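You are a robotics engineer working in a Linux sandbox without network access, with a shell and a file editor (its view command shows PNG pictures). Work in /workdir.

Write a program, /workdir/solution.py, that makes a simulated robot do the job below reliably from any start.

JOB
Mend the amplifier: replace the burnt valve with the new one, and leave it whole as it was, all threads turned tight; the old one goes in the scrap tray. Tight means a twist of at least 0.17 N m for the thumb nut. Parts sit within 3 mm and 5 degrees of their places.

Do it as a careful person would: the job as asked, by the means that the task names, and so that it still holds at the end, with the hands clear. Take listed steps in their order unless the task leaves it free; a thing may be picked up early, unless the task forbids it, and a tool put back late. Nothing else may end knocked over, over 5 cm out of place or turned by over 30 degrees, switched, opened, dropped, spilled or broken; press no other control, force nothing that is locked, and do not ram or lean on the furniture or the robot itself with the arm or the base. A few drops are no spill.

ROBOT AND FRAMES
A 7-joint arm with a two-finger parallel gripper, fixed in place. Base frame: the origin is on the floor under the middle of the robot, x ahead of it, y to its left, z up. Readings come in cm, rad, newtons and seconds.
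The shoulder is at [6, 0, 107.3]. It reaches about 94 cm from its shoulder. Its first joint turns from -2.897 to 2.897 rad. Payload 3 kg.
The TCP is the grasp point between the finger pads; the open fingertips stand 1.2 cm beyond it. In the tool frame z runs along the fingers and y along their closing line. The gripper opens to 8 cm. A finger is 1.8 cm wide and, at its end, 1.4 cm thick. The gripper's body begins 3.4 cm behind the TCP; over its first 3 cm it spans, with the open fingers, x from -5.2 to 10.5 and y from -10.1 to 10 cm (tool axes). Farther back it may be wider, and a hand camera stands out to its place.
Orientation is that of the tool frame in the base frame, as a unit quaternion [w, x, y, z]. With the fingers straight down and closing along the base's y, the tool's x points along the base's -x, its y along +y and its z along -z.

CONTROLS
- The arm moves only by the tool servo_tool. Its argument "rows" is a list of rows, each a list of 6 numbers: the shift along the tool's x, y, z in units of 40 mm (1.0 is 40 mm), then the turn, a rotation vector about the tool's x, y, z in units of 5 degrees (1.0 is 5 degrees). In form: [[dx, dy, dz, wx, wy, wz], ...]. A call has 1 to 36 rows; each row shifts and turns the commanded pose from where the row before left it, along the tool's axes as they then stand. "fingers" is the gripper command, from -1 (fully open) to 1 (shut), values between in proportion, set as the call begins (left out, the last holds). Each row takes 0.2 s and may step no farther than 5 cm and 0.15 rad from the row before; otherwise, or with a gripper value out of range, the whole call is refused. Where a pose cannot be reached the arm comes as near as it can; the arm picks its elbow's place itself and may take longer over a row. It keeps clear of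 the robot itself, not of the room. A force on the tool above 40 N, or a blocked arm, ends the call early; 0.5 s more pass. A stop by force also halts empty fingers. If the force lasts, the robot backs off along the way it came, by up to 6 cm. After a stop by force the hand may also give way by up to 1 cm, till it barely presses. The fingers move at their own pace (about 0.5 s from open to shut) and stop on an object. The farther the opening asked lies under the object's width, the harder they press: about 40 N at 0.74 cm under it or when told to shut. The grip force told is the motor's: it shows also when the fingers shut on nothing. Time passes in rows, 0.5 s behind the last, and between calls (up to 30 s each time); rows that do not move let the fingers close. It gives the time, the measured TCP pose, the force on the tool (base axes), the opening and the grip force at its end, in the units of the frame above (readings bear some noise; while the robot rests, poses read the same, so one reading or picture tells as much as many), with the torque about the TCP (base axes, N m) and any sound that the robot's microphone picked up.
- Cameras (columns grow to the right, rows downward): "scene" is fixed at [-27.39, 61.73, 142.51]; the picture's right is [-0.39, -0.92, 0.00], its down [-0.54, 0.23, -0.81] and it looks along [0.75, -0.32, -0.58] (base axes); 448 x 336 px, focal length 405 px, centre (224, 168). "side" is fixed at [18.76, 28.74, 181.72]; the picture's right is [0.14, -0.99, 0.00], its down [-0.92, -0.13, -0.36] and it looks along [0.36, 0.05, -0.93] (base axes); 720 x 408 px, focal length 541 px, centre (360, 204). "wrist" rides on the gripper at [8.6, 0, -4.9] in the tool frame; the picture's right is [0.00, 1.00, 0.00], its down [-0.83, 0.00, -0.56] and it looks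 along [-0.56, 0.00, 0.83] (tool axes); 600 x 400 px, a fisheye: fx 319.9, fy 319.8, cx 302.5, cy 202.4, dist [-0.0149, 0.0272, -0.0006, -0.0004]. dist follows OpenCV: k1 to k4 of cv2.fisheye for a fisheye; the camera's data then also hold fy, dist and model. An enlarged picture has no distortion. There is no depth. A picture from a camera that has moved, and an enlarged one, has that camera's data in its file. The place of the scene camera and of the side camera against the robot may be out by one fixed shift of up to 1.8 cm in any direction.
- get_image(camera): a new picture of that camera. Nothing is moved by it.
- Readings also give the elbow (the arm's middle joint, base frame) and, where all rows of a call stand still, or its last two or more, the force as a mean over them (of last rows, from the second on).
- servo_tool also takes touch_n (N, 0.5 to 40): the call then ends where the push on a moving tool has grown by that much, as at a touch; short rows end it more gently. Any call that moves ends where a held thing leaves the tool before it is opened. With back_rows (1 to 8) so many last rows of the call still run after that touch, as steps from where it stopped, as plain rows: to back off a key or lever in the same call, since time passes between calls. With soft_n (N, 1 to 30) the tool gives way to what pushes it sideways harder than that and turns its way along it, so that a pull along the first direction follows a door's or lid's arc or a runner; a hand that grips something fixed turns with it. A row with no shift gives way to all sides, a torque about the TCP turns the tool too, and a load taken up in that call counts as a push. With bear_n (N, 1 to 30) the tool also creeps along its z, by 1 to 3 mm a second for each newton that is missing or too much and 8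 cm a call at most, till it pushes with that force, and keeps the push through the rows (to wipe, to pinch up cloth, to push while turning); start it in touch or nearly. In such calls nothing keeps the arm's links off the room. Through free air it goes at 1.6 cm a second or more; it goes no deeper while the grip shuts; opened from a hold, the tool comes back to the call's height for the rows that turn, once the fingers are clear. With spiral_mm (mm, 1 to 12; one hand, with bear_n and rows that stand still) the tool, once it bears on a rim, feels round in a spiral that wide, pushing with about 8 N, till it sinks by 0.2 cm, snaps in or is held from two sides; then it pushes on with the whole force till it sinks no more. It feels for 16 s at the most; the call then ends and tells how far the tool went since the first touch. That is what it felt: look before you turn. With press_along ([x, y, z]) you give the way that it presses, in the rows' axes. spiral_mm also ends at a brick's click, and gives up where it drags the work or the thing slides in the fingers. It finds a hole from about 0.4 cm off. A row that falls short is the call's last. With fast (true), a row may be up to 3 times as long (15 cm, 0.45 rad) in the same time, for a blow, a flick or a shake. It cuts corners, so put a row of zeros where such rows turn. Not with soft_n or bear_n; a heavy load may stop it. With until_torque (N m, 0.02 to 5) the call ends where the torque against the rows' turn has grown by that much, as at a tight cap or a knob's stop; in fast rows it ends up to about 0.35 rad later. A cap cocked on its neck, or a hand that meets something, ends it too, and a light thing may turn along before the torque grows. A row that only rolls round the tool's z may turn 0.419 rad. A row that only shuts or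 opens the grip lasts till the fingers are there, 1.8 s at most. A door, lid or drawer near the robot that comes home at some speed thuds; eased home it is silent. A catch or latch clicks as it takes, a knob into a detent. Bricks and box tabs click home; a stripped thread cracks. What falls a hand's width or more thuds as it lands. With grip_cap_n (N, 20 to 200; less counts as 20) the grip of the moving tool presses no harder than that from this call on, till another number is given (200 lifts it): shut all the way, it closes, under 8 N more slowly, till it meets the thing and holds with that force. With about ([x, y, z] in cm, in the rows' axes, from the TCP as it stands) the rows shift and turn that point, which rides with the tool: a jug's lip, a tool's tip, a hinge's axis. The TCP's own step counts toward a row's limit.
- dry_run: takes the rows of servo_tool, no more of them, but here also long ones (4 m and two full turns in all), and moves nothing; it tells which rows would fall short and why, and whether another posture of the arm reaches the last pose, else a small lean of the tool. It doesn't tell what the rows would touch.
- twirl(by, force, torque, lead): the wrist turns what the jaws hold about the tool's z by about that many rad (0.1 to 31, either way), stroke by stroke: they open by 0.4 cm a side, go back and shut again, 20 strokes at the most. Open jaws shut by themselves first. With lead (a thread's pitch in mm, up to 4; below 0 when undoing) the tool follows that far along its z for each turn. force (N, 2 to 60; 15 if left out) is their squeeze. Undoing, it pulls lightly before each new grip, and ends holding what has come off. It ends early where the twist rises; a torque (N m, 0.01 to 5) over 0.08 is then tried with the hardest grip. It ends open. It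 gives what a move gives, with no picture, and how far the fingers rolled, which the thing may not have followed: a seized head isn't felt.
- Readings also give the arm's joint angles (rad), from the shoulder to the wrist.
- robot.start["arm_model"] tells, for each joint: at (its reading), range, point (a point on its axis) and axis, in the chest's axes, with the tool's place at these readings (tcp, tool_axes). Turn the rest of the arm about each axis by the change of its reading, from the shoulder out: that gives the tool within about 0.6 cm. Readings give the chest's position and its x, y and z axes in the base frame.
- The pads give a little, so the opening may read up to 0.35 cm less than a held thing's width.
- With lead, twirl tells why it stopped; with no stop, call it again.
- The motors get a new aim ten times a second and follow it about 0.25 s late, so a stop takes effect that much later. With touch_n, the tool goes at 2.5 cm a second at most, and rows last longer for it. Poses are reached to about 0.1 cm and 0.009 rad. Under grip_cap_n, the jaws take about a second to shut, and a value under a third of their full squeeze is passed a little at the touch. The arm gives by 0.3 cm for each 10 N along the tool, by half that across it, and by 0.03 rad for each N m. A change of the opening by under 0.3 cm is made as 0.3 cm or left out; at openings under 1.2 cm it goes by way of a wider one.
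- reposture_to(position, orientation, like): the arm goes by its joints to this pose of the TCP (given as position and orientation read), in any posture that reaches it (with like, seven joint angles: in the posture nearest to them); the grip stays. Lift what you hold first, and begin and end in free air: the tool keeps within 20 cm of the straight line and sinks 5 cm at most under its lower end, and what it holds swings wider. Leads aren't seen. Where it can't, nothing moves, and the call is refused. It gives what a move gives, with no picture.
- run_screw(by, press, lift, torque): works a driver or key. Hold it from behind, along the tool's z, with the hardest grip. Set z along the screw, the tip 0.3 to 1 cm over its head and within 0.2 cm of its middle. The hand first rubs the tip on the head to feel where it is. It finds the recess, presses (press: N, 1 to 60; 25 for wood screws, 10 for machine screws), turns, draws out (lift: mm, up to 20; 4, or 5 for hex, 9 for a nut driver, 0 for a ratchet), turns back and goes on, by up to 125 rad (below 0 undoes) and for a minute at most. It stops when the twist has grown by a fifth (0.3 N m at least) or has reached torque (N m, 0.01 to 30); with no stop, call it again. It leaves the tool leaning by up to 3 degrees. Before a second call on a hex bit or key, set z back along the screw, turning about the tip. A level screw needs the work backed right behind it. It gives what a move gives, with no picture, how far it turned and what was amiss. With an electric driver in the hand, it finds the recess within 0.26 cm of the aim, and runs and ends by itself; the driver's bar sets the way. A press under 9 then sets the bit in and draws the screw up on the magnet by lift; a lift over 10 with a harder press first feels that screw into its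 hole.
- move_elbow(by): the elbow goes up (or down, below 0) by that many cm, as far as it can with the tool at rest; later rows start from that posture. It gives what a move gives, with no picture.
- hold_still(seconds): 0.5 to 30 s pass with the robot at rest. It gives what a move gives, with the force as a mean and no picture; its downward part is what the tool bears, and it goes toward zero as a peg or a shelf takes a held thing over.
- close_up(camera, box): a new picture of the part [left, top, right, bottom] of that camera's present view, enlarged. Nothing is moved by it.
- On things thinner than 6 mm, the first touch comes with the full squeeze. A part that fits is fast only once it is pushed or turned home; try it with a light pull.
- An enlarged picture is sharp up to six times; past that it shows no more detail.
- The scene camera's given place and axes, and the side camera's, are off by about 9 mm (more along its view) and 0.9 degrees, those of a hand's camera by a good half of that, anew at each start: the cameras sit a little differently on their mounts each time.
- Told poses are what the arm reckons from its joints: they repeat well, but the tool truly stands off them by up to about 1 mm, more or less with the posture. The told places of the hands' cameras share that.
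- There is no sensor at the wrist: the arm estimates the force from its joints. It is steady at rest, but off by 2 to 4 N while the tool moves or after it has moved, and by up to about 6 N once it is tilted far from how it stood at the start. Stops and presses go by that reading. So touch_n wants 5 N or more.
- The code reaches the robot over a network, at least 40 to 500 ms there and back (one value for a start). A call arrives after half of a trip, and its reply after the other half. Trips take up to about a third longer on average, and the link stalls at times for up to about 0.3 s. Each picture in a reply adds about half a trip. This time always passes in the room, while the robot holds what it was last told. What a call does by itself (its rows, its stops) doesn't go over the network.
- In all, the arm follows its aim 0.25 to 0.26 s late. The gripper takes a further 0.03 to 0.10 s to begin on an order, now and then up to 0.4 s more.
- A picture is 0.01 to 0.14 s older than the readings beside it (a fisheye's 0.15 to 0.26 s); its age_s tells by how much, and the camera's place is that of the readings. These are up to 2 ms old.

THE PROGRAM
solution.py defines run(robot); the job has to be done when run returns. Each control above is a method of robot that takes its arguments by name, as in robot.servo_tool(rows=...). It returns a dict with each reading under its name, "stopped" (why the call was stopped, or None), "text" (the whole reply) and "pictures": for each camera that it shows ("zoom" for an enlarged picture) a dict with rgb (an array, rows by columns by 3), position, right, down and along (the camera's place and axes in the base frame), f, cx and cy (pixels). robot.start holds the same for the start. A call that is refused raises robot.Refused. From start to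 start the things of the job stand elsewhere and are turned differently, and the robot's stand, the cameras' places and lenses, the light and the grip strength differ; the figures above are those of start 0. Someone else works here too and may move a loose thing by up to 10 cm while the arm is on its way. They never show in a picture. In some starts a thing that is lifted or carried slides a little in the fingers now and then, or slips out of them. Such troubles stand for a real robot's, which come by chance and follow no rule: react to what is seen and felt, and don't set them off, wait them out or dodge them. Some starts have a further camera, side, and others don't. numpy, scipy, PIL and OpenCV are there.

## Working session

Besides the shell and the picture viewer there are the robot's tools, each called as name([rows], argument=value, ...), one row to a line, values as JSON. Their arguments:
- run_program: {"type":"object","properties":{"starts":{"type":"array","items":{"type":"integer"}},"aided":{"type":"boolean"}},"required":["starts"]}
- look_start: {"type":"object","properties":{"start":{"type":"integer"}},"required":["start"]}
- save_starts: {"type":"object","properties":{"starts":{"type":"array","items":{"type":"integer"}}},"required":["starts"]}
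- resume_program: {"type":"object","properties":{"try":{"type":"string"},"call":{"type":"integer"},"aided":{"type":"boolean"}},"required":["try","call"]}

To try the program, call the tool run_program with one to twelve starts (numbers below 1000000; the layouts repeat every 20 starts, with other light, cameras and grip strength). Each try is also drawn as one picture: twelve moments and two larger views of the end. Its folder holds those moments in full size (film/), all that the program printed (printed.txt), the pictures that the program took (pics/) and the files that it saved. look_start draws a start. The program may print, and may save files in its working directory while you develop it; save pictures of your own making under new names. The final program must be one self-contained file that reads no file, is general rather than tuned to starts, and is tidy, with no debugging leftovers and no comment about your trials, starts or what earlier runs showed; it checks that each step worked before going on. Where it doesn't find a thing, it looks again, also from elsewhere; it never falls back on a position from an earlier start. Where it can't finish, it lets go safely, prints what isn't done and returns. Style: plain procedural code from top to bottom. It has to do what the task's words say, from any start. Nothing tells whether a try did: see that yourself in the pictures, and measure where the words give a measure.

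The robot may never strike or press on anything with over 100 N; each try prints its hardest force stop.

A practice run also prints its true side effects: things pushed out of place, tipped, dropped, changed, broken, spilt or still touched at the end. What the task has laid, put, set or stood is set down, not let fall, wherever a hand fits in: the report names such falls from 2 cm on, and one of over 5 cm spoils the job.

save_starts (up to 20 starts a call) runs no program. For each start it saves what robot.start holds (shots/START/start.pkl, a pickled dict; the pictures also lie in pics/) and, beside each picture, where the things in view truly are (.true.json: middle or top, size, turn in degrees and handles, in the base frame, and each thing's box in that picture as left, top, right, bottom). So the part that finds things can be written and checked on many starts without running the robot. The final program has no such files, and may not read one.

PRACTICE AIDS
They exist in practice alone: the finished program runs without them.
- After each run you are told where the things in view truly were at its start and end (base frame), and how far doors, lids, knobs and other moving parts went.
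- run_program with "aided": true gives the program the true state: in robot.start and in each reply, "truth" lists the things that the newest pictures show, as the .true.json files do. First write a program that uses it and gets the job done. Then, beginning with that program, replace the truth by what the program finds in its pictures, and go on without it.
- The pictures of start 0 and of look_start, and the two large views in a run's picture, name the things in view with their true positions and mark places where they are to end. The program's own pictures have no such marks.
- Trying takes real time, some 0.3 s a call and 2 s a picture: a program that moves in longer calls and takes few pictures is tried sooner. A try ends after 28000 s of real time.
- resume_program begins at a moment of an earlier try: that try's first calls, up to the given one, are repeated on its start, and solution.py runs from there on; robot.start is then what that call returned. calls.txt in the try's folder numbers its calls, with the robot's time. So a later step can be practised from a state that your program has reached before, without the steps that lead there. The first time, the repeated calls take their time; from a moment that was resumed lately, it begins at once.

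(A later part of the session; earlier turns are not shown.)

```bash
cd /workdir && cat dev/src/10_core.py dev/src/20_camera.py
```

```text
"""Replace the burnt valve of the amplifier and put the amplifier together again.

Lengths are in cm and angles in rad. "Bench" coordinates (u, v, z) have their origin on the table
under the middle of the retainer bar, with u along the bar and v toward the amplifier's back.
"""
import heapq
import itertools
import math
from types import SimpleNamespace

import cv2
import numpy as np
from scipy import ndimage
from scipy.optimize import least_squares, minimize
from scipy.spatial import cKDTree
from scipy.spatial.transform import Rotation

UP = np.array([0.0, 0.0, 1.0])
DEG = math.pi / 180
STILL = [0.0] * 6

# The amplifier, with heights over the table. A box is (low corner, high corner).
STUD_U, SOCKET_U = 9.2, 3.6
CHASSIS_TOP, VALVE_TOP, BAR_TOP, NUT_TOP = 5.5, 13.7, 14.9, 16.2
THREAD_TOP = 15.5  # where a nut rests on its stud before it is turned
AMPLIFIER = [((-15, -4.2, 0), (15, 12.5, CHASSIS_TOP)),
             ((-8.2, -5.9, 1.6), (3.6, -4.2, 3.8)),  # knobs
             ((-13.6, 5.7, 5.5), (-5.4, 12.2, 12.4)), ((7.2, 6, 5.5), (13.4, 12, 11)),  # transformers
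             ((-5, 7.2, 5.5), (6.6, 11, 12.5)),  # capacitors
             ((-5.2, -1.6, 5.5), (-2, 1.6, 6)), ((2, -1.6, 5.5), (5.2, 1.6, 6)),  # sockets
             ((-9.6, -0.4, 5.5), (-8.8, 0.4, 16.3)), ((8.8, -0.4, 5.5), (9.6, 0.4, 16.3))]  # studs
BEHIND = np.array([(u, 14 + 0.36 * z, z) for u in range(-32, 33) for z in range(0, 28)])  # the leaflet's room
WALL_U = 54.0  # the table's end, with the wall behind it
PORCH_V = -8.5  # the lane in front of the amplifier along which things are carried

# The loose things. Places on a valve are counted from its middle toward its pins.
VALVE_END, VALVE_NECK, VALVE_FOOT, GLASS_RADIUS, BASE_RADIUS = 4.55, 0.95, 3.15, 1.45, 1.6
VALVE_SLOPE = 2.3 * DEG  # it lies on its fatter base
NUT_HALF, NUT_RADIUS, BAR_HALF, HOLDER_TOP, TRAY_FLOOR = 0.65, 1.25, 0.5, 2.2, 0.4
TIGHT_TWIST, FIRM_TWIST = 0.17, 0.42  # N m: what the nuts need, and what the wrist's noise never reaches

S = SimpleNamespace()  # the robot, its last reading and what has been found so far


class Mishap(Exception):
    """Something went otherwise than planned; the step looks again and has another go."""


# ---------------------------------------------------------------- geometry

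def unit(v):
    v = np.asarray(v, float)
    return v / np.linalg.norm(v)


def wrap(angle):
    return (angle + math.pi) % (2 * math.pi) - math.pi


def level(heading):
    return np.array([math.cos(heading), math.sin(heading), 0.0])


def heading_of(v):
    return math.atan2(v[1], v[0])


def turn(vector):
    return Rotation.from_rotvec(vector).as_matrix()


def turn_between(a, b):
    """The rotation vector, in the axes of frame a, that takes it to frame b."""
    return Rotation.from_matrix(a.T @ b).as_rotvec()


def hand(heading, pitch=0.0, roll=0.0):
    """Fingers down with the camera looking toward heading; pitch leans the fingers that way."""
    ahead = level(heading)
    upright = np.column_stack([-ahead, np.cross(UP, ahead), -UP])
    return upright @ turn([0, -pitch, 0]) @ turn([roll, 0, 0])


def lying(heading, dip=0.0):
    """A thing's frame. Its x, which runs toward a valve's pins or a nut's collar, dips by an angle."""
    return turn(heading * UP) @ turn([0, dip, 0])


def upright(heading):
    return lying(heading, math.pi / 2)


def angles_of(frame):
    """The heading and the dip of a thing's frame."""
    return heading_of(frame[:, 0]), math.atan2(-frame[2, 0], math.hypot(*frame[:2, 0]))


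def bench(u, v, z):
    return S.origin + S.axes @ [u, v, z]


def on_bench(points):
    """Bench coordinates of base-frame points."""
    return (points - S.origin) @ S.axes


def all_round(count=24):
    return S.back + np.arange(count) * 2 * math.pi / count


def apart(a, b):
    """The level distance between points."""
    return np.linalg.norm((a - b)[..., :2], axis=-1)


# ---------------------------------------------------------------- the arm's kinematics

def read_arm_model(start):
    model = start["arm_model"]
    chest = np.array(start["chest position"], float)
    S.joint_zero = np.array(model["at"])
    S.joint_low, S.joint_high = np.array(model["range"]).T
    S.joint_points = np.array(model["point"]) + chest
    S.joint_axes = np.array([unit(a) for a in model["axis"]])
    S.tool_zero = (np.array(model["tcp"]) + chest, np.array(model["tool_axes"]).T)
    S.shoulder = S.joint_points[0]


def forward(q):
    """Tool position and frame at joint angles q, with each joint's point and axis."""
    turns = turn(S.joint_axes * (q - S.joint_zero)[:, None])
    frame, shift = np.eye(3), np.zeros(3)
    points, axes = np.zeros((7, 3)), np.zeros((7, 3))
    for i in range(7):
        points[i] = frame @ S.joint_points[i] + shift
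        axes[i] = frame @ S.joint_axes[i]
        frame = frame @ turns[i]
        shift = points[i] - frame @ S.joint_points[i]
    return frame @ S.tool_zero[0] + shift, frame @ S.tool_zero[1], points, axes


def inverse(position, frame, q, steps=25):
    """Joint angles near q that reach the pose, with the elbow kept high; None if there are none."""
    q = np.array(q, float)
    for step in range(steps):
        p, R, points, axes = forward(q)
        error = np.concatenate([(position - p) / 30, R @ turn_between(R, frame)])
        if step > 1 and np.linalg.norm(error) < 0.004:
            return q
        jacobian = np.vstack([np.cross(axes, p - points).T / 30, axes.T])
        inverted = jacobian.T @ np.linalg.inv(jacobian @ jacobian.T + 1e-3 * np.eye(6))
        wish = np.zeros(7)
        wish[2] = -0.5 * q[2] if step < steps - 8 else 0.0
        change = inverted @ error + wish - inverted @ (jacobian @ wish)
        change *= min(1.0, 0.4 / max(np.abs(change).max(), 1e-9))
        q = np.clip(q + change, S.joint_low, S.joint_high)
    return None


def easy_heading(position):
    """The heading that puts the last joint in the middle of its range."""
    return heading_of(position - S.shoulder) - (S.joint_low[6] + S.joint_high[6]) / 2


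def split(position, frame, near=None):
    """A frame as lean from upright and heading, the heading within half a turn of near or the easy one."""
    axis = np.cross(-UP, frame[:, 2])
    lean = axis / max(np.linalg.norm(axis), 1e-9) * math.acos(np.clip(-frame[2, 2], -1, 1))
    near = easy_heading(position) if near is None else near
    return lean, near + wrap(heading_of(-(turn(-lean) @ frame)[:, 0]) - near)


def present_heading():
    return split(*S.aim, near=heading_of(S.position - S.shoulder) - S.joints[6])[1]


def path(start, goal, step=4.0):
    """Poses along a straight line that turn the hand, from how it is turned now, the way its last joint allows."""
    (p0, R0), (p1, R1) = start, goal
    (lean0, heading0), (lean1, heading1) = split(p0, R0, present_heading()), split(p1, R1)
    if abs(wrap(heading1 - heading0)) < 0.2 and apart(p0, p1) < 3:
        heading1 = heading0 + wrap(heading1 - heading0)
    angle = np.linalg.norm(lean1 - lean0) + abs(heading1 - heading0)
    count = max(1, math.ceil(np.linalg.norm(p1 - p0) / step), math.ceil(angle / 0.14))
    return [(p0 + (p1 - p0) * s,
             turn(lean0 + (lean1 - lean0) * s) @ hand(heading0 + (heading1 - heading0) * s))
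            for s in np.arange(1, count + 1) / count]


def posture(position, frame):
    """Joint angles for a pose that is leaned into from an upright hand; None if out of reach."""
    lean, heading = split(position, frame)
    bearing = heading_of(position - S.shoulder)
    q = np.array([bearing, 0.5, 0.0, 1.9, 0.0, 0.8, np.clip(bearing - heading, S.joint_low[6], S.joint_high[6])])
    count = 1 + int(np.linalg.norm(lean) / 0.3)
    for s in np.arange(1, count + 1) / count:
        reached = inverse(position, turn(lean * s) @ hand(heading), q)
        q = q if reached is None else reached
    return reached


# ---------------------------------------------------------------- moving

def take_reading(reply):
    w, x, y, z = reply["orientation"]
    S.reading = reply
    S.position = np.array(reply["position"], float)
    S.frame = Rotation.from_quat([x, y, z, w]).as_matrix()
    S.force = np.array(reply.get("mean force") or reply["ft_force"], float)
    S.joints, S.width = np.array(reply["joint angles"]), reply["gripper_width"]
    S.stopped = reply["stopped"] or ""
    S.heard += str(reply.get("heard") or "")
    return reply


def aim_at_reading():
    """Take the measured pose for the commanded one, after a call that moved that by itself."""
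    S.aim = (S.position.copy(), S.frame.copy())


def servo(rows, **options):
    take_reading(S.robot.servo_tool(rows=[[float(x) for x in row] for row in rows], **options))
    if S.holding and S.width < 0.6:
        name, S.holding = S.holding, None
        S.things[name] = thing(S.grip.sort, np.array([*S.position[:2], S.origin[2]]), S.frame @ S.grip.frame, True)
        aim_at_reading()
        raise Mishap(f"the {name} slipped out of the fingers")


def follow(poses, loaded=False, **options):
    """Go through poses, one a row; False if the move was stopped. loaded: the hand may end under load."""
    rows = [[*(R0.T @ (p1 - p0) / 4.0), *(turn_between(R0, R1) / (5 * DEG))]
            for (p0, R0), (p1, R1) in zip([S.aim] + poses, poses)]
    for first in range(0, len(rows), 36):
        servo(rows[first:first + 36], **options)
        if S.stopped:
            aim_at_reading()
            return False
        S.aim = poses[:first + 36][-1]
        shift, twist = S.position - S.aim[0], turn_between(S.aim[1], S.frame)
        if np.linalg.norm(shift) > 1.2 or np.linalg.norm(twist) > 0.1:
            aim_at_reading()
            raise Mishap("the arm fell short of a pose")
    if not loaded:
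        share = 1.0 if np.linalg.norm(shift) > 0.2 or np.linalg.norm(twist) > 0.02 else 0.25
        S.aim = (S.aim[0] + share * shift, S.aim[1] @ turn(share * twist))
    return True


def move(position, frame=None, step=4.0, **options):
    """Go straight to a pose; False if the move was stopped."""
    return follow(path(S.aim, (position, S.aim[1] if frame is None else frame), step), **options)


def go(position, frame=None, step=4.0):
    """A move through free air, which has to arrive."""
    if not move(position, frame, step):
        raise Mishap(f"a move was stopped: {S.stopped}")


def rise(height):
    go(S.aim[0] + height * UP, step=1.5)


def feel(position, expected=None, step=0.15):
    """Creep to a position; True if a touch came first. One away from the expected height is tried twice."""
    heights = [] if expected is None else [expected]
    for _ in range(8):
        if move(position, step=step, touch_n=6):
            return False
        if any(abs(S.position[2] - z) < 0.12 for z in heights):
            break
        heights.append(S.position[2])
    return True


def fingers(width):
    """Open the fingers to a width, or shut them with 0."""
    if width:
        S.holding = None
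    servo([STILL], fingers=float(np.clip(1 - width / 4.0, -1, 1)))


def rest():
    take_reading(S.robot.hold_still(seconds=0.5))


# ---------------------------------------------------------------- pictures

def view_of(picture):
    """A picture's camera, and measures of its colours that do not depend on the light's strength."""
    rgb = cv2.GaussianBlur(picture["rgb"].astype(np.float32), (0, 0), 0.8)
    logs = np.log(rgb + 4)
    warm, cool = logs[..., 0] - logs[..., 1], logs[..., 2] - logs[..., 1]
    warmer, cooler = warm - S.wood[0], cool - S.wood[1]
    light, glint = logs.max(axis=-1), ramp(rgb[..., 1] - rgb[..., 2], 70, 110)
    return SimpleNamespace(
        position=np.array(picture["position"], float),
        axes=np.array([picture["right"], picture["down"], picture["along"]], float),
        focal=np.array([picture["f"], picture.get("fy", picture["f"])], float),
        centre=np.array([picture["cx"], picture["cy"]], float),
        dist=picture.get("dist"), cover=np.zeros(warm.shape, np.float32),
        colours={"warm": warm, "cool": cool,
                 "dark": 2 * (np.percentile(light, 70) - light) * ramp(cool - warm, 0.4, -0.05),
                 "red": ramp(warm, 0.4, 1.2),
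                 "brass": np.maximum(ramp(cool, -0.55, -1.1), glint) * ramp(warm, 1.1, 0.6),
                 "orange": ramp(warmer, 0.0, 0.16),
                 "grey": ramp(cooler - warmer, 0.0, 0.45),
                 "blue": ramp(cool - warm, -0.3, 0.4),
                 "wood": ramp(np.hypot(warmer, cooler / 2), 0.15, 0.08)})


def ramp(values, none, full):
    return np.clip((values - none) / (full - none), 0, 1)


def corrected(view, frame, error):
    """The view from where the wrist camera truly sits; error is its shift and turn in the tool frame."""
    view = SimpleNamespace(**vars(view))
    view.position = view.position + frame @ error[:3]
    view.axes = view.axes @ turn(frame @ error[3:]).T
    return view


def bent(view, angle):
    return angle * np.polyval([*view.dist[::-1], 1.0], angle ** 2)


def project(view, points):
    """Pixels (column, row) at which points are seen."""
    seen = (points - view.position) @ view.axes.T
    off = np.maximum(np.hypot(seen[..., 0], seen[..., 1]), 1e-9)
    if view.dist is None:
        scale = 1 / np.maximum(seen[..., 2], 1e-3)
    else:
        scale = bent(view, np.minimum(np.arctan2(off, seen[..., 2]), 1.7)) / off
    return view.centre + view.focal * seen[..., :2] * scale[..., None]


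def ray(view, pixel):
    flat = (np.asarray(pixel, float) - view.centre) / view.focal
    off = max(np.linalg.norm(flat), 1e-9)
    angle = math.atan(off)
    if view.dist is not None:
        angles = np.linspace(0, 1.5, 600)
        angle = np.interp(off, bent(view, angles), angles)
    return np.array([*(flat / off * math.sin(angle)), math.cos(angle)]) @ view.axes


def at_height(view, pixel, z):
    way = ray(view, pixel)
    return view.position + way * (z - view.position[2]) / way[2]


def sample(view, colour, points):
    """A colour measure where points are seen; NaN where they are out of the picture or behind something."""
    where = np.moveaxis(project(view, points), -1, 0)[::-1]
    values = ndimage.map_coordinates(view.colours[colour], where, order=1, cval=np.nan)
    return np.where(ndimage.map_coordinates(view.cover, where, order=0) > points[..., 2].mean(), np.nan, values)


def hide(view, points):
    """Note that a convex body covers a part of the picture for all that lies lower than its top."""
    pixels = np.clip(project(view, points), -1e4, 1e4).astype(np.int32)
    cover = cv2.fillConvexPoly(np.zeros_like(view.cover), cv2.convexHull(pixels), points[:, 2].max() + 0.1)
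    view.cover = np.maximum(view.cover, cover)


def blobs(mask, least):
    """The connected parts of a mask, largest first, each as an array of (row, column)."""
    labels, _ = ndimage.label(mask)
    parts = [np.argwhere(labels[box] == i + 1) + [box[0].start, box[1].start]
             for i, box in enumerate(ndimage.find_objects(labels))]
    return sorted((part for part in parts if len(part) >= least), key=len, reverse=True)


def square(half, step):
    """A level grid of offsets."""
    ticks = step * np.arange(-round(half / step), round(half / step) + 1)
    return np.stack([*np.meshgrid(ticks, ticks, indexing="ij"), np.zeros((len(ticks),) * 2)], axis=-1)


def box_points(low, high, step=0.7):
    """Points all over the faces of a box."""
    ticks = [np.linspace(a, b, math.ceil((b - a) / step) + 1) for a, b in zip(low, high)]
    points = np.stack(np.meshgrid(*ticks), axis=-1).reshape(-1, 3)
    return points[(np.isclose(points, low) | np.isclose(points, high)).any(axis=1)]


def circle(count, span=2 * math.pi):
    """Unit vectors in the x-y plane, spread evenly to both sides of x."""
    angles = (np.arange(count) + 0.5 - count / 2) * span / count
    return np.column_stack([np.cos(angles), np.sin(angles), 0 * angles])


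def revolved(rings):
    """Points on rings round the x axis, each given by its place and radius."""
    return np.vstack([[x, 0, 0] + radius * circle(16)[:, [2, 0, 1]] for x, radius in rings])


# ---------------------------------------------------------------- outlines
# An outline is what a sort of thing shows to an eye, all in the thing's own frame about its middle:
# for each colour, points on its edges and the normals that lead out of that colour.

def facing(eye):
    """Rows: the x axis as it appears to an eye, the direction across it, and that toward the eye."""
    across = unit(np.cross(eye + [0, 0, 1e-6], [1, 0, 0]))
    return np.array([np.cross(across, unit(eye)), across, unit(eye)])


def block_outline(sort, eye):
    """The edges between a face that is turned to the eye and one that is not."""
    shown = (eye * sort.sides > sort.half).sum(axis=1) == 1
    points, sides = sort.edges[shown], sort.sides[shown]
    normals = np.cross(1.0 - abs(sides), eye - points)
    normals *= (np.sign((normals * sides).sum(axis=1)) / np.linalg.norm(normals, axis=1))[:, None]
    return [(sort.colour, points, normals)]


def valve_outline(sort, eye):
    """The glass with its dome and the dark base, whose upper edge shows only on clear glass."""
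    along, across, _ = axes = facing(eye)
    x, dome = np.array([1.0, 0, 0]), GLASS_RADIUS - VALVE_END
    band = BASE_RADIUS * circle(6, 2.2)[:, :2] @ [np.cross(x, across), across]
    glass = [(dome * x + GLASS_RADIUS * normal, normal) for normal in -circle(8, math.pi) @ axes]
    glass += [(at * x + GLASS_RADIUS * side, side) for at in np.linspace(-2.9, 0.7, 9) for side in (across, -across)]
    base = [(at * x + BASE_RADIUS * side, side) for at in np.linspace(1.2, 2.9, 4) for side in (across, -across)]
    base += [(VALVE_FOOT * x + point * np.sign(VALVE_FOOT - eye[0]), along) for point in band]
    if sort.colour != "dark":
        base += [(VALVE_NECK * x + point, -along) for point in band]
    return [(colour, *np.array(edge).swapaxes(0, 1)) for colour, edge in ((sort.colour, glass), ("dark", base))]


def nut_outline(sort, eye):
    """The hull of disc and collar, and the hole unless it is seen edge-on."""
    ways, nearness = circle(24) @ facing(eye), 1 / (1 - sort.points @ eye / (eye @ eye))
    reaches = (nearness * (ways @ sort.points.T)).max(axis=1) / np.maximum(ways @ ways.T, 1e-3)
    points, normals = ways * reaches.min(axis=1)[:, None], ways[reaches.argmin(axis=1)]
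    if abs(unit(eye)[0]) > 0.5:
        rim = circle(12)[:, [2, 0, 1]]
        points = np.vstack([points, [math.copysign(NUT_HALF, eye[0]), 0, 0] + 0.38 * rim])
        normals = np.vstack([normals, -rim])
    return [(sort.colour, points, normals)]


def kind(colour, outline, points, lies, places=(0,), least_fit=0.5):
    """A sort of thing. lies has, for each height that it may rest on, the dips that it may have there;
    places are where along it it may be taken."""
    return SimpleNamespace(colour=colour, outline=outline, points=points, half=points.max(axis=0),
                           lies=lies, places=places, least_fit=least_fit)


def block(colour, size, *more):
    half = np.array(size) / 2
    sort = kind(colour, block_outline, box_points(-half, half), *more)
    edges = [(np.array(sides), at) for sides in itertools.product((-1, 0, 1), repeat=3) if sides.count(0) == 1
             for at in np.linspace(-0.75, 0.75, 2 + int(min(size[sides.index(0)], 12)))]
    sort.sides = np.array([sides for sides, _ in edges])
    sort.edges = np.array([np.where(sides, sides, at) for sides, at in edges]) * half
    return sort


VALVE_POINTS = revolved([(-VALVE_END, 0.3), (-4.1, 1.1), (3.9, 1.0), (VALVE_END, 1.0)]
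                        + [(x, GLASS_RADIUS) for x in np.arange(-3.3, VALVE_NECK - 0.3, 0.7)]
                        + [(x, BASE_RADIUS) for x in np.linspace(VALVE_NECK, VALVE_FOOT, 4)])
VALVE_LIES = {0: (0,), 0.8: (90,), TRAY_FLOOR: (0,), 0.1: (20, -20, 45, -45), HOLDER_TOP: (0,),
              CHASSIS_TOP: (0, 90, 25, -25), VALVE_TOP - 2 * VALVE_END: (90,)}
NEW_VALVE = kind("grey", valve_outline, VALVE_POINTS, VALVE_LIES, (-0.3, -1.5, -2.6, 2.0))
OLD_VALVE = kind("dark", valve_outline, VALVE_POINTS, VALVE_LIES, (-0.3, -1.5, -2.6, 2.0), 0.68)
NUT = kind("brass", nut_outline,
           revolved([(-NUT_HALF, 0.5), (-NUT_HALF, NUT_RADIUS), (0.15, NUT_RADIUS), (NUT_HALF, 0.7)]),
           {**dict.fromkeys((0, TRAY_FLOOR, HOLDER_TOP, CHASSIS_TOP, 12, BAR_TOP), (90, -90, 0)), THREAD_TOP: (90,)},
           (0, -0.45, 0.45, -0.8, 0.8))
BAR = block("red", (21.2, 2.4, 2 * BAR_HALF),
            {0: (0,), 0.1: (8, 18, 32, 48), 2.8: (0,), CHASSIS_TOP: (0, 20), VALVE_TOP: (0, 6)},
            (0, 3, -3, 6, -6, 9.5, -9.5))
BAR_ON_EDGE = block("red", (21.2, 2 * BAR_HALF, 2.4), {0: (0,), 0.1: (8, 18), CHASSIS_TOP: (0,)}, BAR.places)
HOLDER = block("orange", (6.0, 6.0, HOLDER_TOP), {0: (0,)})
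TRAY = block("blue", (16.0, 11.0, 3.0), {0: (0,)})
TRAY.points = TRAY.points[np.isclose(abs(TRAY.points), TRAY.half)[:, :2].any(axis=1)]  # its walls alone
SORTS = {"new valve": NEW_VALVE, "old valve": OLD_VALVE, "left nut": NUT, "right nut": NUT,
         "bar": BAR, "holder": HOLDER, "tray": TRAY}


def thing(sort, position, frame=np.eye(3), astray=False):
    return SimpleNamespace(sort=sort, position=position, frame=frame, astray=astray)


def seated_bar():
    return thing(BAR, bench(0, 0, BAR_TOP - BAR_HALF), S.axes)


def seated_nut(side):
    return thing(NUT, bench(side * STUD_U, 0, NUT_TOP - NUT_HALF), upright(S.back))


def seated_valve(sort, side):
    return thing(sort, bench(side * SOCKET_U, 0, VALVE_TOP - VALVE_END), upright(S.back))


def stands(item):
    """Whether a thing's x axis is about upright, either way up."""
    return abs(item.frame[2, 0]) > 0.97


def on_its_foot(item):
    """Whether a valve stands on its pins, or a nut on its collar."""
    return item.frame[2, 0] < -0.97


def points_of(item):
    return item.position + item.sort.points @ item.frame.T


def underside(item):
    """The height over the table of a thing's lowest point."""
    return points_of(item)[:, 2].min() - S.origin[2]


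def depth_of(sort, frame):
    """How far a thing that is turned so reaches down from its middle."""
    return -(sort.points @ frame[2]).min()


def edge_pairs(view, item, gaps):
    """For each colour, the offsets from a thing's middle to points just inside and just outside its edges."""
    outline = item.sort.outline(item.sort, (view.position - item.position) @ item.frame)
    return [(colour, np.hstack([[points - gap * normals, points + gap * normals] for gap in gaps]) @ item.frame.T)
            for colour, points, normals in outline]


def contrasts(views, item, gaps):
    """From -1 to 1 for each point of a thing's outline in the views; NaN where it cannot be seen."""
    return np.tanh(1.5 * np.concatenate([np.subtract(*sample(view, colour, item.position + pairs))
                                         for view in views for colour, pairs in edge_pairs(view, item, gaps)]))


def fit_of(views, item, gaps=(0.3,)):
    """How well a thing shows where it is thought to be: about 0.9 for a perfect fit."""
    values = contrasts(views, item, gaps)
    return np.nansum(values) / (0.4 * len(values) + 0.6 * np.isfinite(values).sum())


def settle(views, item, free):
    """The thing shifted and turned to where it fits best; free tells which of x, y, z, heading, dip may change."""
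    numbers = np.array([*item.position, *angles_of(item.frame)])
    turning = 0.25 / item.sort.half.max()
    steps = np.diag([0.2, 0.2, 0.3, turning, turning])[free]

    def placed(change):
        x = numbers + change @ steps
        return thing(item.sort, x[:3], lying(*x[3:]))

    change = np.zeros(len(free))
    for size, gaps in ((1.0, (0.35, 0.18)), (0.3, (0.18, 0.07))):
        simplex = np.vstack([change, change + size * np.eye(len(free))])
        change = minimize(lambda change: -fit_of(views, placed(change), gaps), change, method="Nelder-Mead",
                          options={"initial_simplex": simplex, "xatol": 0.03, "fatol": 1e-3}).x
    found = placed(change)
    found.fit, found.sharp_fit = fit_of(views, found), fit_of(views, found, (0.3, 0.12))
    return found


def match(views, sort, centre, dip, reach, allowed=None):
    """The best place for a thing that has this dip and its middle at the centre's height, within reach of that."""
    step = 0.25 if reach < 10 else 0.33
    edge = math.ceil((np.linalg.norm(sort.half) + 3 * depth_of(sort, lying(0, dip)) + 0.5) / step)
    grid = centre + square(reach + edge * step, step)
    maps = [{colour: sample(view, colour, grid).astype(np.float32) for colour in {sort.colour, "dark"}}
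            for view in views]
    places = grid[edge:-edge, edge:-edge]
    size, found = len(places), []
    barred = 0.0 if allowed is None else 2.0 * ~allowed(places)
    on_end = abs(dip) > 80 * DEG
    span = math.pi if sort.outline is block_outline and not dip else 2 * math.pi
    for heading in [0.0] if on_end else np.arange(0, span, min(0.2, 0.6 / np.linalg.norm(sort.half))):
        total, seen, count = 0.0, 0.0, 0
        for view, colours in zip(views, maps):
            sight_line = centre - view.position
            for colour, pairs in edge_pairs(view, thing(sort, centre, lying(heading, dip)), [0.35]):
                shadows = (sight_line + pairs) * sight_line[2] / (sight_line + pairs)[..., 2:] - sight_line
                cells = np.round(shadows / step).astype(int).clip(-edge, edge) + edge
                for (i, j, _), (k, m, _) in zip(*cells):
                    rise = colours[colour][i:i + size, j:j + size] - colours[colour][k:k + size, m:m + size]
                    valid = np.isfinite(rise)
                    total, seen, count = total + np.where(valid, np.tanh(1.5 * rise), 0), seen + valid, count + 1
        fits = total / (0.4 * count + 0.6 * seen) - barred
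        found.append(thing(sort, places.reshape(-1, 3)[fits.argmax()], lying(heading, dip)))
        found[-1].fit = found[-1].sharp_fit = fits.max()
    found.sort(key=lambda item: -item.fit)
    if found[0].fit < 0.15:
        return found[0]
    turned_round = [item for item in found if span > 4 and item.frame[:, 1] @ found[0].frame[:, 1] < 0]
    return max((settle(views, item, [0, 1] if on_end else [0, 1, 3]) for item in found[:1] + turned_round[:1]),
               key=lambda item: item.sharp_fit)
```

```bash
cd /workdir && cat dev/src/30_plan.py dev/src/40_look.py
```

```text
# ---------------------------------------------------------------- keeping clear

HAND_BODY = np.array([((-1.95, -10.3, -5), (1.95, 10.3, -3.4)), ((-2.6, -10.4, -10.5), (2.6, 10.4, -5)),
                      ((-5.2, -2.2, -8.6), (-2.5, 2.2, -3.9)),  # the box opposite the camera
                      ((7, -1.7, -8), (10.7, 1.7, -4)), ((2.5, -0.8, -12), (8, 0.8, -6.5)),  # camera and stalk
                      ((-6.5, -9, -15), (6.5, 9, -10.5)), ((-5, -5, -26), (5, 5, -15))])  # wrist
FINGER = np.array([((-0.9, 0, -0.8), (0.9, 1.45, 1.2)), ((-1.05, 0, -3.4), (1.05, 2.6, -0.8))])


def finger_boxes(width):
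    one = FINGER + [0, width / 2, 0]
    other = one.copy()
    other[..., 1] = -one[:, ::-1, 1]
    return np.vstack([one, other])


def gripped(sort, position, lean):
    """A thing between the fingers, in the tool frame; its x axis is upright when the hand's pitch is lean."""
    item = thing(sort, position * [1, 0, 1], turn([0, lean - math.pi / 2, 0]))
    item.lean = lean
    return item


def seen_from(pose, item):
    """How a thing sits in a tool that has shut on it at a pose."""
    axis = item.frame[:, 0] @ pose.frame
    return gripped(item.sort, (item.position - pose.position) @ pose.frame, math.atan2(axis[0], axis[2]))


def held_at(position, frame):
    """The held thing as it stands when the tool has this pose."""
    return thing(S.grip.sort, position + frame @ S.grip.position, frame @ S.grip.frame)


def obstacles(*spared):
    """Points all over what must not be touched."""
    return np.vstack([S.fixtures] + [points_of(item) for name, item in S.things.items()
                                     if name not in (S.holding, *spared)])


def around(name, item):
    """What is in the way at a thing; what it rests on counts as a little lower."""
    cloud = obstacles(name)
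    cloud[cloud[:, 2] < S.origin[2] + underside(item) + 0.3, 2] -= 0.15
    return cloud


def gap_to(cloud, position, frame, boxes):
    """The least distance from a cloud of points to boxes at a pose, up to 5 cm."""
    local = (cloud - position) @ frame
    local = local[((local > boxes[:, 0].min(axis=0) - 5) & (local < boxes[:, 1].max(axis=0) + 5)).all(axis=1)]
    outside = np.maximum(np.maximum(boxes[:, 0] - local[:, None], local[:, None] - boxes[:, 1]), 0)
    return math.sqrt((outside ** 2).sum(axis=-1).min(initial=25))


def room_for(item, cloud):
    return gap_to(cloud, item.position, item.frame, np.array([(-item.sort.half, item.sort.half)]))


def has_room(load, cloud):
    """Whether a carried thing is well over the table, and clear of all on it."""
    return room_for(load, cloud) > 1.0 and underside(load) > 3.5 and from_edge(load.position) > 9


def extent(way, frame, boxes):
    """How far boxes that are turned so reach in a direction."""
    return (boxes * (way @ frame)).max(axis=1).sum(axis=1).max()


def lowest(position, frame, boxes):
    """The height over the table of the lowest corner of boxes at a pose."""
    return position[2] - S.origin[2] - extent(-UP, frame, boxes)


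def headroom(cloud, position, frame, boxes, margin):
    """How far boxes at a pose have to rise to be above all the points of a cloud, with a margin all round."""
    up = np.where(abs(frame[2]) < 1e-6, 1e-6, frame[2])
    local = (cloud[apart(cloud, position) < 30] - position) @ frame
    ends = (local[:, None, None] - boxes - [[-margin], [margin]]) / up
    enter, leave = ends.min(axis=2).max(axis=-1), ends.max(axis=2).min(axis=-1)
    return leave[enter < leave].max(initial=-np.inf)


def hand_boxes(width):
    """The hand, with the space between its fingers filled."""
    one, other = np.split(finger_boxes(width), 2)
    return np.vstack([HAND_BODY, np.stack([other[:, 0], one[:, 1]], axis=1)])


def from_wall(position, frame):
    return WALL_U - on_bench(position)[0] - extent(S.axes[:, 0], frame, HAND_BODY)


def clearance(position, frame, width, cloud):
    return min(gap_to(cloud, position, frame, hand_boxes(width)), lowest(position, frame, HAND_BODY),
               from_wall(position, frame))


def reachable(position, frame, cloud=None):
    """Whether the arm comes to a pose short of its joints' ends, with its wrist clear."""
    q = posture(position, frame)
    if q is None or min((q - S.joint_low).min(), (S.joint_high - q).min()) < 0.12 or q[3] < 0.6:
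        return False
    wrist = forward(q)[2][5]
    u, _, z = on_bench(wrist)
    return z > 9 and u < WALL_U - 7 and (cloud is None or np.linalg.norm(cloud - wrist, axis=1).min() > 9)


def option(cost, position, frame, width):
    return SimpleNamespace(cost=cost, position=position, frame=frame, width=width, across=None)


def usable(options, cloud, least=0.25):
    """The poses that the arm reaches and that the hand can come down to, the cheapest first.
    After a setback the order is shaken, so that the next go differs from the last."""
    queue = sorted((pose.cost + S.setbacks * S.dice.random(), i, False, pose) for i, pose in enumerate(options))
    sparse = cloud[::17].copy()
    while queue:
        cost, i, measured, pose = heapq.heappop(queue)
        if not measured:
            if clearance(pose.position, pose.frame, pose.width, sparse) >= least:
                gap = clearance(pose.position, pose.frame, pose.width, cloud)
                if gap >= least:
                    heapq.heappush(queue, (cost + 1 / gap, i, True, pose))
        elif (headroom(cloud, pose.position, pose.frame, hand_boxes(pose.width), least / 2) <= 0
              and all(reachable(pose.position + z * UP, pose.frame, cloud) for z in (0, 8))):
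            yield pose


def choose(options, cloud, least=0.25):
    return next(usable(options, cloud, least), None)


def swing(position, frame):
    """How far the hand has to turn to come to a pose."""
    return abs(split(position, frame)[1] - present_heading())


def safe_height(cloud, position, frame):
    """The lowest that the tool may be at a place for the hand and its load to clear everything."""
    rises = [headroom(cloud, position, frame, hand_boxes(S.width), 1.0),
             1.0 - lowest(position, frame, HAND_BODY), 3.5 - lowest(position, frame, finger_boxes(S.width))]
    if S.holding:
        load = held_at(position, frame)
        rises += [headroom(cloud, load.position, load.frame, np.array([(-load.sort.half, load.sort.half)]), 1.0),
                  3.5 - underside(load)]
    return position[2] + max(rises)


def raise_elbow():
    """Keep the elbow up; an arm that has twisted far round is set right high above the table."""
    if abs(S.joints[2]) > 1.6 and not S.holding:
        high = bench(-5, -5, 44)
        frame = hand(easy_heading(high))
        go(np.array([*S.aim[0][:2], high[2]]))
        take_reading(S.robot.reposture_to(position=high.tolist(), like=posture(high, frame).tolist(),
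                                          orientation=np.roll(Rotation.from_matrix(frame).as_quat(), 1).tolist()))
        aim_at_reading()
    elif abs(S.joints[2]) > 0.4:
        take_reading(S.robot.move_elbow(by=30))


def way_in(position, frame):
    """The poses by which a load that belongs over the amplifier comes there straight from the front."""
    u, v, _ = on_bench(held_at(position, frame).position) if S.holding else (0, PORCH_V, 0)
    length = v - PORCH_V if abs(u) < 15 and v > PORCH_V else 0.0
    return [(position - s * S.axes[:, 1], frame) for s in np.linspace(length, 0, 1 + math.ceil(length / 2.5))]


def travel(position, frame):
    """Go to a pose over everything in between; a load is carried no higher than that takes."""
    raise_elbow()
    leaving, entering = way_in(*S.aim)[::-1], way_in(position, frame)
    if apart(S.aim[0], position) < 5:
        leaving, entering = leaving[:1], entering[-1:]
    between = [(p + min(0, from_wall(p, R)) * S.axes[:, 0], R) for p, R in path(leaving[-1], entering[0], 2.5)]
    poses, cloud = leaving + between + entering[1:], obstacles()
    cloud = cloud[np.argsort(-cloud[:, 2])]
    tops = cloud[np.unique(np.round(cloud[:, :2] / 0.4), axis=0, return_index=True)[1]]
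    heights = ndimage.maximum_filter1d([safe_height(tops, *pose) for pose in poses], 3)
    if not S.holding:
        heights = np.maximum(heights, [p[2] for p, _ in poses])
    heights = np.concatenate([[S.aim[0][2]], heights, [position[2]]])
    heights = np.minimum(np.maximum.accumulate(heights), np.maximum.accumulate(heights[::-1])[::-1])
    corners = [(np.array([*p[:2], z]), R) for (p, R), z in zip(poses[:1] + poses + poses[-1:], heights)]
    rows = []
    for (p0, R0), (p1, R1) in zip(corners, corners[1:]):
        count = math.ceil(max(np.linalg.norm(p1 - p0) / 2.8, np.linalg.norm(turn_between(R0, R1))))
        rows += [(p0 + (p1 - p0) * s, R0 @ turn(s * turn_between(R0, R1))) for s in np.linspace(0, 1, count + 1)[1:]]
    if rows and not follow(rows):
        raise Mishap(f"a move was stopped: {S.stopped}")


# ---------------------------------------------------------------- looking

def look():
    """The wrist camera's view, without the fingers."""
    rest()
    view = corrected(view_of(S.robot.get_image(camera="wrist")["pictures"]["wrist"]), S.frame, S.camera_error)
    for low, high in finger_boxes(S.width):
        hide(view, S.position + box_points(low - 0.1, high + 0.1) @ S.frame.T)
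    return view


def without_others(view, *spared):
    """A view without the amplifier and the loose things that are known, except those named."""
    for low, high in AMPLIFIER:
        hide(view, S.origin + box_points(low, high, 30.0) @ S.axes.T)
    for name, item in S.things.items():
        if name not in (*spared, "tray") and not item.astray:
            hide(view, points_of(held_at(S.position, S.frame) if name == S.holding else item))
    return view


def look_from(options):
    """Look from the cheapest of these poses that has room."""
    cloud = obstacles()
    pose = choose([pose for pose in options if not S.holding or has_room(held_at(pose.position, pose.frame), cloud)],
                  cloud, 1.5)
    if pose is None:
        raise Mishap("a place cannot be looked at")
    travel(pose.position, pose.frame)
    return look()


def viewpoint(spot, distance, heading, slant):
    """The pose from which the camera looks at a spot, slanted toward a heading."""
    frame = hand(heading, 0.6 * slant - 20 * DEG)
    position = spot - distance * hand(heading, slant)[:, 2] - frame @ S.camera
    return option(0.2 * distance + swing(position, frame), position, frame, S.width)


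def look_down(spot, height):
    """Look from straight above a spot, from that height or as little higher as the hand needs."""
    return look_from([viewpoint(spot, height + more, heading, 0) for more in (0, 4, 9, 15) for heading in all_round(12)])


def look_at(name, item, distance, unlike=None):
    """Look at a thing with nothing in between: across it if it is long, and from elsewhere than an earlier view."""
    screen, options = obstacles(name) - item.position, []
    screen = screen[screen[:, 2] > 0.5]
    for heading, slant in itertools.product(all_round(12), np.array([0, 20, 40, 55]) * DEG):
        way = hand(heading, slant)[:, 2]
        cost = 2 * slant + 4 * (2 - np.linalg.norm(np.cross(screen, way), axis=1).min(initial=2))
        if item.sort.half[0] > 4:
            cost += 10 * (way @ item.frame[:, 0]) ** 2
        if unlike is not None:
            cost += 60 * max(0, way @ unit(item.position - unlike.position) - 0.78)
        for more in (0, 4, 9):
            options.append(viewpoint(item.position, distance + more, heading, slant))
            options[-1].cost += cost
    return without_others(look_from(options), name)


def bar_in(view):
    """The likeliest pair of nuts on a red bar: how well they fit, and the middles of their tops."""
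    spots = [part.mean(axis=0)[::-1] for part in blobs(view.colours["brass"] > 0.6, 6)[:25]]
    spots = [spot for spot in spots if ray(view, spot)[2] < -0.1]
    best = (0.0, None)
    for pair in itertools.combinations(spots, 2):
        under = [at_height(view, spot, view.position[2] - 1) for spot in pair]
        z = view.position[2] - 2 * STUD_U / apart(*under)
        if not 60 < z < 115:
            continue
        nuts = np.array([at_height(view, spot, z) for spot in pair]) + 0.4 * UP
        bar = thing(BAR, nuts.mean(axis=0) - 1.8 * UP, lying(heading_of(nuts[1] - nuts[0])))
        fits = [fit_of([view], item, [0.7]) for item in [bar] + [thing(NUT, nut - NUT_HALF * UP, upright(0)) for nut in nuts]]
        if min(fits) > best[0]:
            best = (min(fits), nuts)
    return best


def set_bench(nuts):
    """Lay the bench axes through the nuts' tops; the amplifier's back is its side away from the robot."""
    S.origin = nuts.mean(axis=0) - NUT_TOP * UP
    S.back = heading_of(nuts[1] - nuts[0]) + math.pi / 2
    if level(S.back) @ (S.origin - S.shoulder) < 0:
        S.back += math.pi
    S.axes = turn((S.back - math.pi / 2) * UP)


def find_amplifier():
    """Take a hint from the first pictures, or look round for one, and confirm it from above."""
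    home, height = S.position.copy(), S.position[2]
    hints = sorted((bar_in(view_of(picture)) for picture in S.robot.start["pictures"].values()),
                   key=lambda hint: -hint[0])
    for bearing in [None] * len(hints) + [0, 40, -40, 80, -80]:
        if bearing is None:
            fit, nuts = hints.pop(0)
        else:
            go(S.shoulder + turn(bearing * DEG * UP) @ (home - S.shoulder), hand(bearing * DEG))
            fit, nuts = bar_in(look())
        if fit < 0.25:
            continue
        set_bench(nuts)
        over = bench(0, -8, 36)
        if not move(np.array([*over[:2], max(height, over[2])]), hand(S.back)) or not move(over):
            continue
        fit, nuts = bar_in(look())
        if fit > 0.45:
            set_bench(nuts)
            return
    raise Mishap("the amplifier was not found")


def nut_hole(view, top):
    """The middle of the hole in a nut whose top is about at that place; None if no hole shows."""
    for _ in range(2):
        near = top + square(0.65, 0.025)
        cool, radius = sample(view, "cool", near), apart(near, top)
        if np.isnan(cool).any():
            return None
        weight = ramp(cool - np.median(cool[(radius > 0.55) & (radius < 0.65)]), 0.2, 0.5) * (radius < 0.6)
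        if weight.sum() < 100:
            return None
        top = np.tensordot(weight, near) / weight.sum()
    return top


def fit_camera(sightings, nut_height=None):
    """Work out how the wrist camera sits and where the nuts are, from sightings of their holes."""
    def nuts_of(x):
        return np.column_stack([x[6:10].reshape(2, 2), [x[10]] * 2])

    def misfit(x):
        nuts = nuts_of(x)
        off = [x[:3] / 0.8, x[3:6] / 0.01, [(apart(*nuts) - 2 * STUD_U) / 0.05]]
        if nut_height is not None:
            off.append([(x[10] - nut_height) / 0.02])
        for view, frame, side, pixel in sightings:
            view = corrected(view, frame, x[:6])
            off.append(np.cross(ray(view, pixel), nuts[side] - 0.1 * UP - view.position) / 0.04)
        return np.concatenate(off)

    start = [*S.camera_error, *bench(-STUD_U, 0, 0)[:2], *bench(STUD_U, 0, NUT_TOP)]
    x = least_squares(misfit, start, loss="soft_l1", x_scale=[1] * 3 + [0.05] * 3 + [1] * 5).x
    S.camera_error = x[:6]
    set_bench(nuts_of(x))
    dbg("camera", len(sightings), x[:3].round(2), (x[3:6] / DEG).round(2), "rms", misfit(x)[8:].std().round(2) * 0.04, "origin", S.origin.round(2), "back", round(S.back / DEG, 2))


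def calibrate():
    """Sight the nuts from all round, and feel the bar for its height."""
    sightings = []
    for place, heading, pitch in (((0, -1, 26), 0, 0), ((-3.4, 0, 27), -90, 0), ((-6, 0, 24), -60, 20),
                                  ((4, -1, 23), 30, 20), ((3.4, 0, 27), 90, 0), ((0, 0, 26), 150, 0),
                                  ((-3, 0, 27), 90, -25), ((2, 0, 21), 90, 0)):
        position, frame = bench(*place), hand(S.back + heading * DEG, pitch * DEG)
        if not reachable(position, frame):
            continue
        go(position, frame)
        view = look()
        as_told = corrected(view, S.frame, -S.camera_error)
        for side, u in enumerate((-STUD_U, STUD_U)):
            nut = match([view], NUT, bench(u, 0, NUT_TOP - NUT_HALF), 90 * DEG, 2.5)
            hole = nut_hole(view, nut.position + NUT_HALF * UP) if nut.fit > 0.45 else None
            if hole is not None:
                sightings.append((as_told, S.frame, side, project(view, hole)))
        if len(sightings) > 2:
            fit_camera(sightings)
    if len(sightings) < 8:
        raise Mishap("the nuts were not seen well enough")
    fingers(0)
    go(bench(0, 0, BAR_TOP + 2.4))
    if feel(bench(0, 0, BAR_TOP + 0.4), S.origin[2] + BAR_TOP + 1.2):
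        rest()
        fit_camera(sightings, S.position[2] - 1.2 - BAR_TOP + NUT_TOP)
    rise(5)
    fingers(8)


def from_edge(points):
    """How far points lie behind the table's front edge."""
    return on_bench(points)[..., 1] - S.front


def over_table(points):
    """Whether points lie over the part of the table that has been mapped."""
    u, v, _ = np.moveaxis(on_bench(points), -1, 0)
    return (v > S.front) & (v < 16) & (u > -60) & (u < WALL_U - 2)


def at_rest(views, sort, near, reach, floor, dip, allowed=over_table):
    """The best match for a thing that rests with this dip on a floor of this height."""
    height = S.origin[2] + floor + depth_of(sort, lying(0, dip * DEG))
    return match(views, sort, np.array([*near[:2], height]), dip * DEG, reach, allowed)


def survey():
    """Map the table: its extent, the loose things of the job, and whatever else stands on it."""
    S.fixtures = S.origin + np.vstack([box_points(*box) for box in AMPLIFIER] + [BEHIND]) @ S.axes.T
    S.things = {"bar": seated_bar()}
    for side, word in ((-1, "left"), (1, "right")):
        S.things[word + " nut"] = seated_nut(side)
        S.things[word + " valve"] = seated_valve(NEW_VALVE, side)
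    views = []
    for u in (0, 22, -22, -38):
        options = [viewpoint(bench(u, -16, 0), 36, heading, 0) for heading in all_round(12)]
        for pose in options:
            pose.cost = abs(wrap(heading_of(-pose.frame[:, 0]) - S.back))
        view = look_from(options)
        if not views:
            before = np.array([bench(u, v, 0) for u in range(-20, 21) for v in range(-17, -8)])
            S.wood = [np.nanmedian(sample(view, colour, before)) for colour in ("warm", "cool")]
            view = look()
        views.append(without_others(view))
    cells = np.array([[bench(u, v, 0.1) for v in range(-35, 17)] for u in range(-60, 51)])
    woods = np.array([sample(view, "wood", cells) for view in views])
    wood, seen = (woods > 0.5).any(axis=0), np.isfinite(woods).any(axis=0)
    share = (woods > 0.5).sum(axis=(0, 1)) / np.maximum(np.isfinite(woods).sum(axis=(0, 1)), 1)
    S.front = on_bench(cells[0, 1 + np.argmax(share[2:25] - share[:23])])[1]
    for name in ("tray", "holder", "new valve"):
        item = max((at_rest([view], SORTS[name], view.position, 24, 0, 0) for view in views), key=lambda item: item.fit)
        dbg("survey", name, on_bench(item.position).round(1), round(item.fit, 2))
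        item.astray = item.fit < 0.45
        S.things[name] = item
    others = cells[ndimage.binary_opening(seen & ~wood, np.ones((2, 2))) & over_table(cells)]
    for item in S.things.values():
        others = others[(abs((others - item.position) @ item.frame) > item.sort.half + 3.5).any(axis=1)]
    others = others[cKDTree(S.fixtures).query(others)[0] > 3.5]
    S.clutter = cKDTree(others[:, :2])
    S.fixtures = np.vstack([S.fixtures, others + 2 * UP, others + 4.5 * UP])
    dbg("clutter", len(others), on_bench(others)[:, 0].max(initial=-99).round(), "front", S.front)


def likeliest(views, sort, near, reach, refuted):
    """The place and the way of lying that fit the views best; the plain ways are tried first."""
    def allowed(places):
        free = over_table(places) & (S.clutter.query(places[..., :2])[0] > 2)
        return free & np.all([np.linalg.norm(places - wrong, axis=-1) > 2 for wrong in refuted], axis=0)

    found, forms = [], (BAR, BAR_ON_EDGE) if sort is BAR else (sort,)
    for form, floor in [(form, floor) for floor in sort.lies for form in forms if floor in form.lies]:
        found += [at_rest(views, form, near, reach, floor, dip, allowed) for dip in form.lies[floor]]
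        best = max(found, key=lambda item: item.sharp_fit)
        if best.fit > sort.least_fit + 0.22:
            break
    return best


def sight(name, guess, refuted):
    """Look closely from two sides at where a thing is thought to be; the thing, or None if it is not there."""
    sort = SORTS[name]
    distance = 15 + 1.2 * sort.half.max() + 5 * (name == "holder")
    for _ in range(3):
        views = [look_at(name, guess, distance)]
        views.append(look_at(name, guess, distance, views[0]))
        item = likeliest(views, sort, guess.position, 7, refuted)
        if len(sort.lies) > 1 and item.fit > 0.3:
            freed = settle(views, item, [0, 1, 2] if stands(item) else [0, 1, 2, 3, 4])
            item = freed if freed.sharp_fit > item.sharp_fit + 0.06 and underside(freed) > -0.05 else item
        dbg("sight", name, on_bench(item.position).round(2), (np.array(angles_of(item.frame)) / DEG - [S.back / DEG - 90, 0]).round(1), round(item.fit, 2), round(item.sharp_fit, 2), truth(name))
        if item.fit < 0.35:
            break
        if np.linalg.norm(item.position - guess.position) < 3:
            if item.fit < sort.least_fit:
                break
            return settle(views[:1], item, [0, 1] if stands(item) else [0, 1, 3])
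        guess = S.things[name] = item
    return None


def locate(name):
    """Find a loose thing, where it last was or anywhere else on the table or the amplifier."""
    last, refuted = S.things[name], []
    item = None if last.astray else sight(name, last, refuted)
    spots = [last.position] + [bench(u, v, 0) for u, v in ((0, -10), (-24, -4), (24, -4), (0, 4), (-38, -2), (36, -2))]
    while item is None and spots:
        spot = np.array([*spots.pop(0)[:2], S.origin[2]])
        guess = likeliest([without_others(look_down(spot, 34), name)], SORTS[name], spot, 20, refuted)
        dbg("search", name, on_bench(guess.position).round(1), (np.array(angles_of(guess.frame)) / DEG - [S.back / DEG - 90, 0]).round(), round(guess.fit, 2), truth(name))
        if guess.fit > 0.3:
            S.things[name] = guess
            item = sight(name, guess, refuted)
            refuted.append(guess.position)
    if item is None:
        S.things[name] = thing(last.sort, last.position, last.frame, astray=True)
        raise Mishap(f"the {name} was not found")
    if name == "bar" and item.frame[:, 0] @ last.frame[:, 0] < 0:
        item.frame = item.frame * [-1, -1, 1]
    S.things[name] = item
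    return item
```

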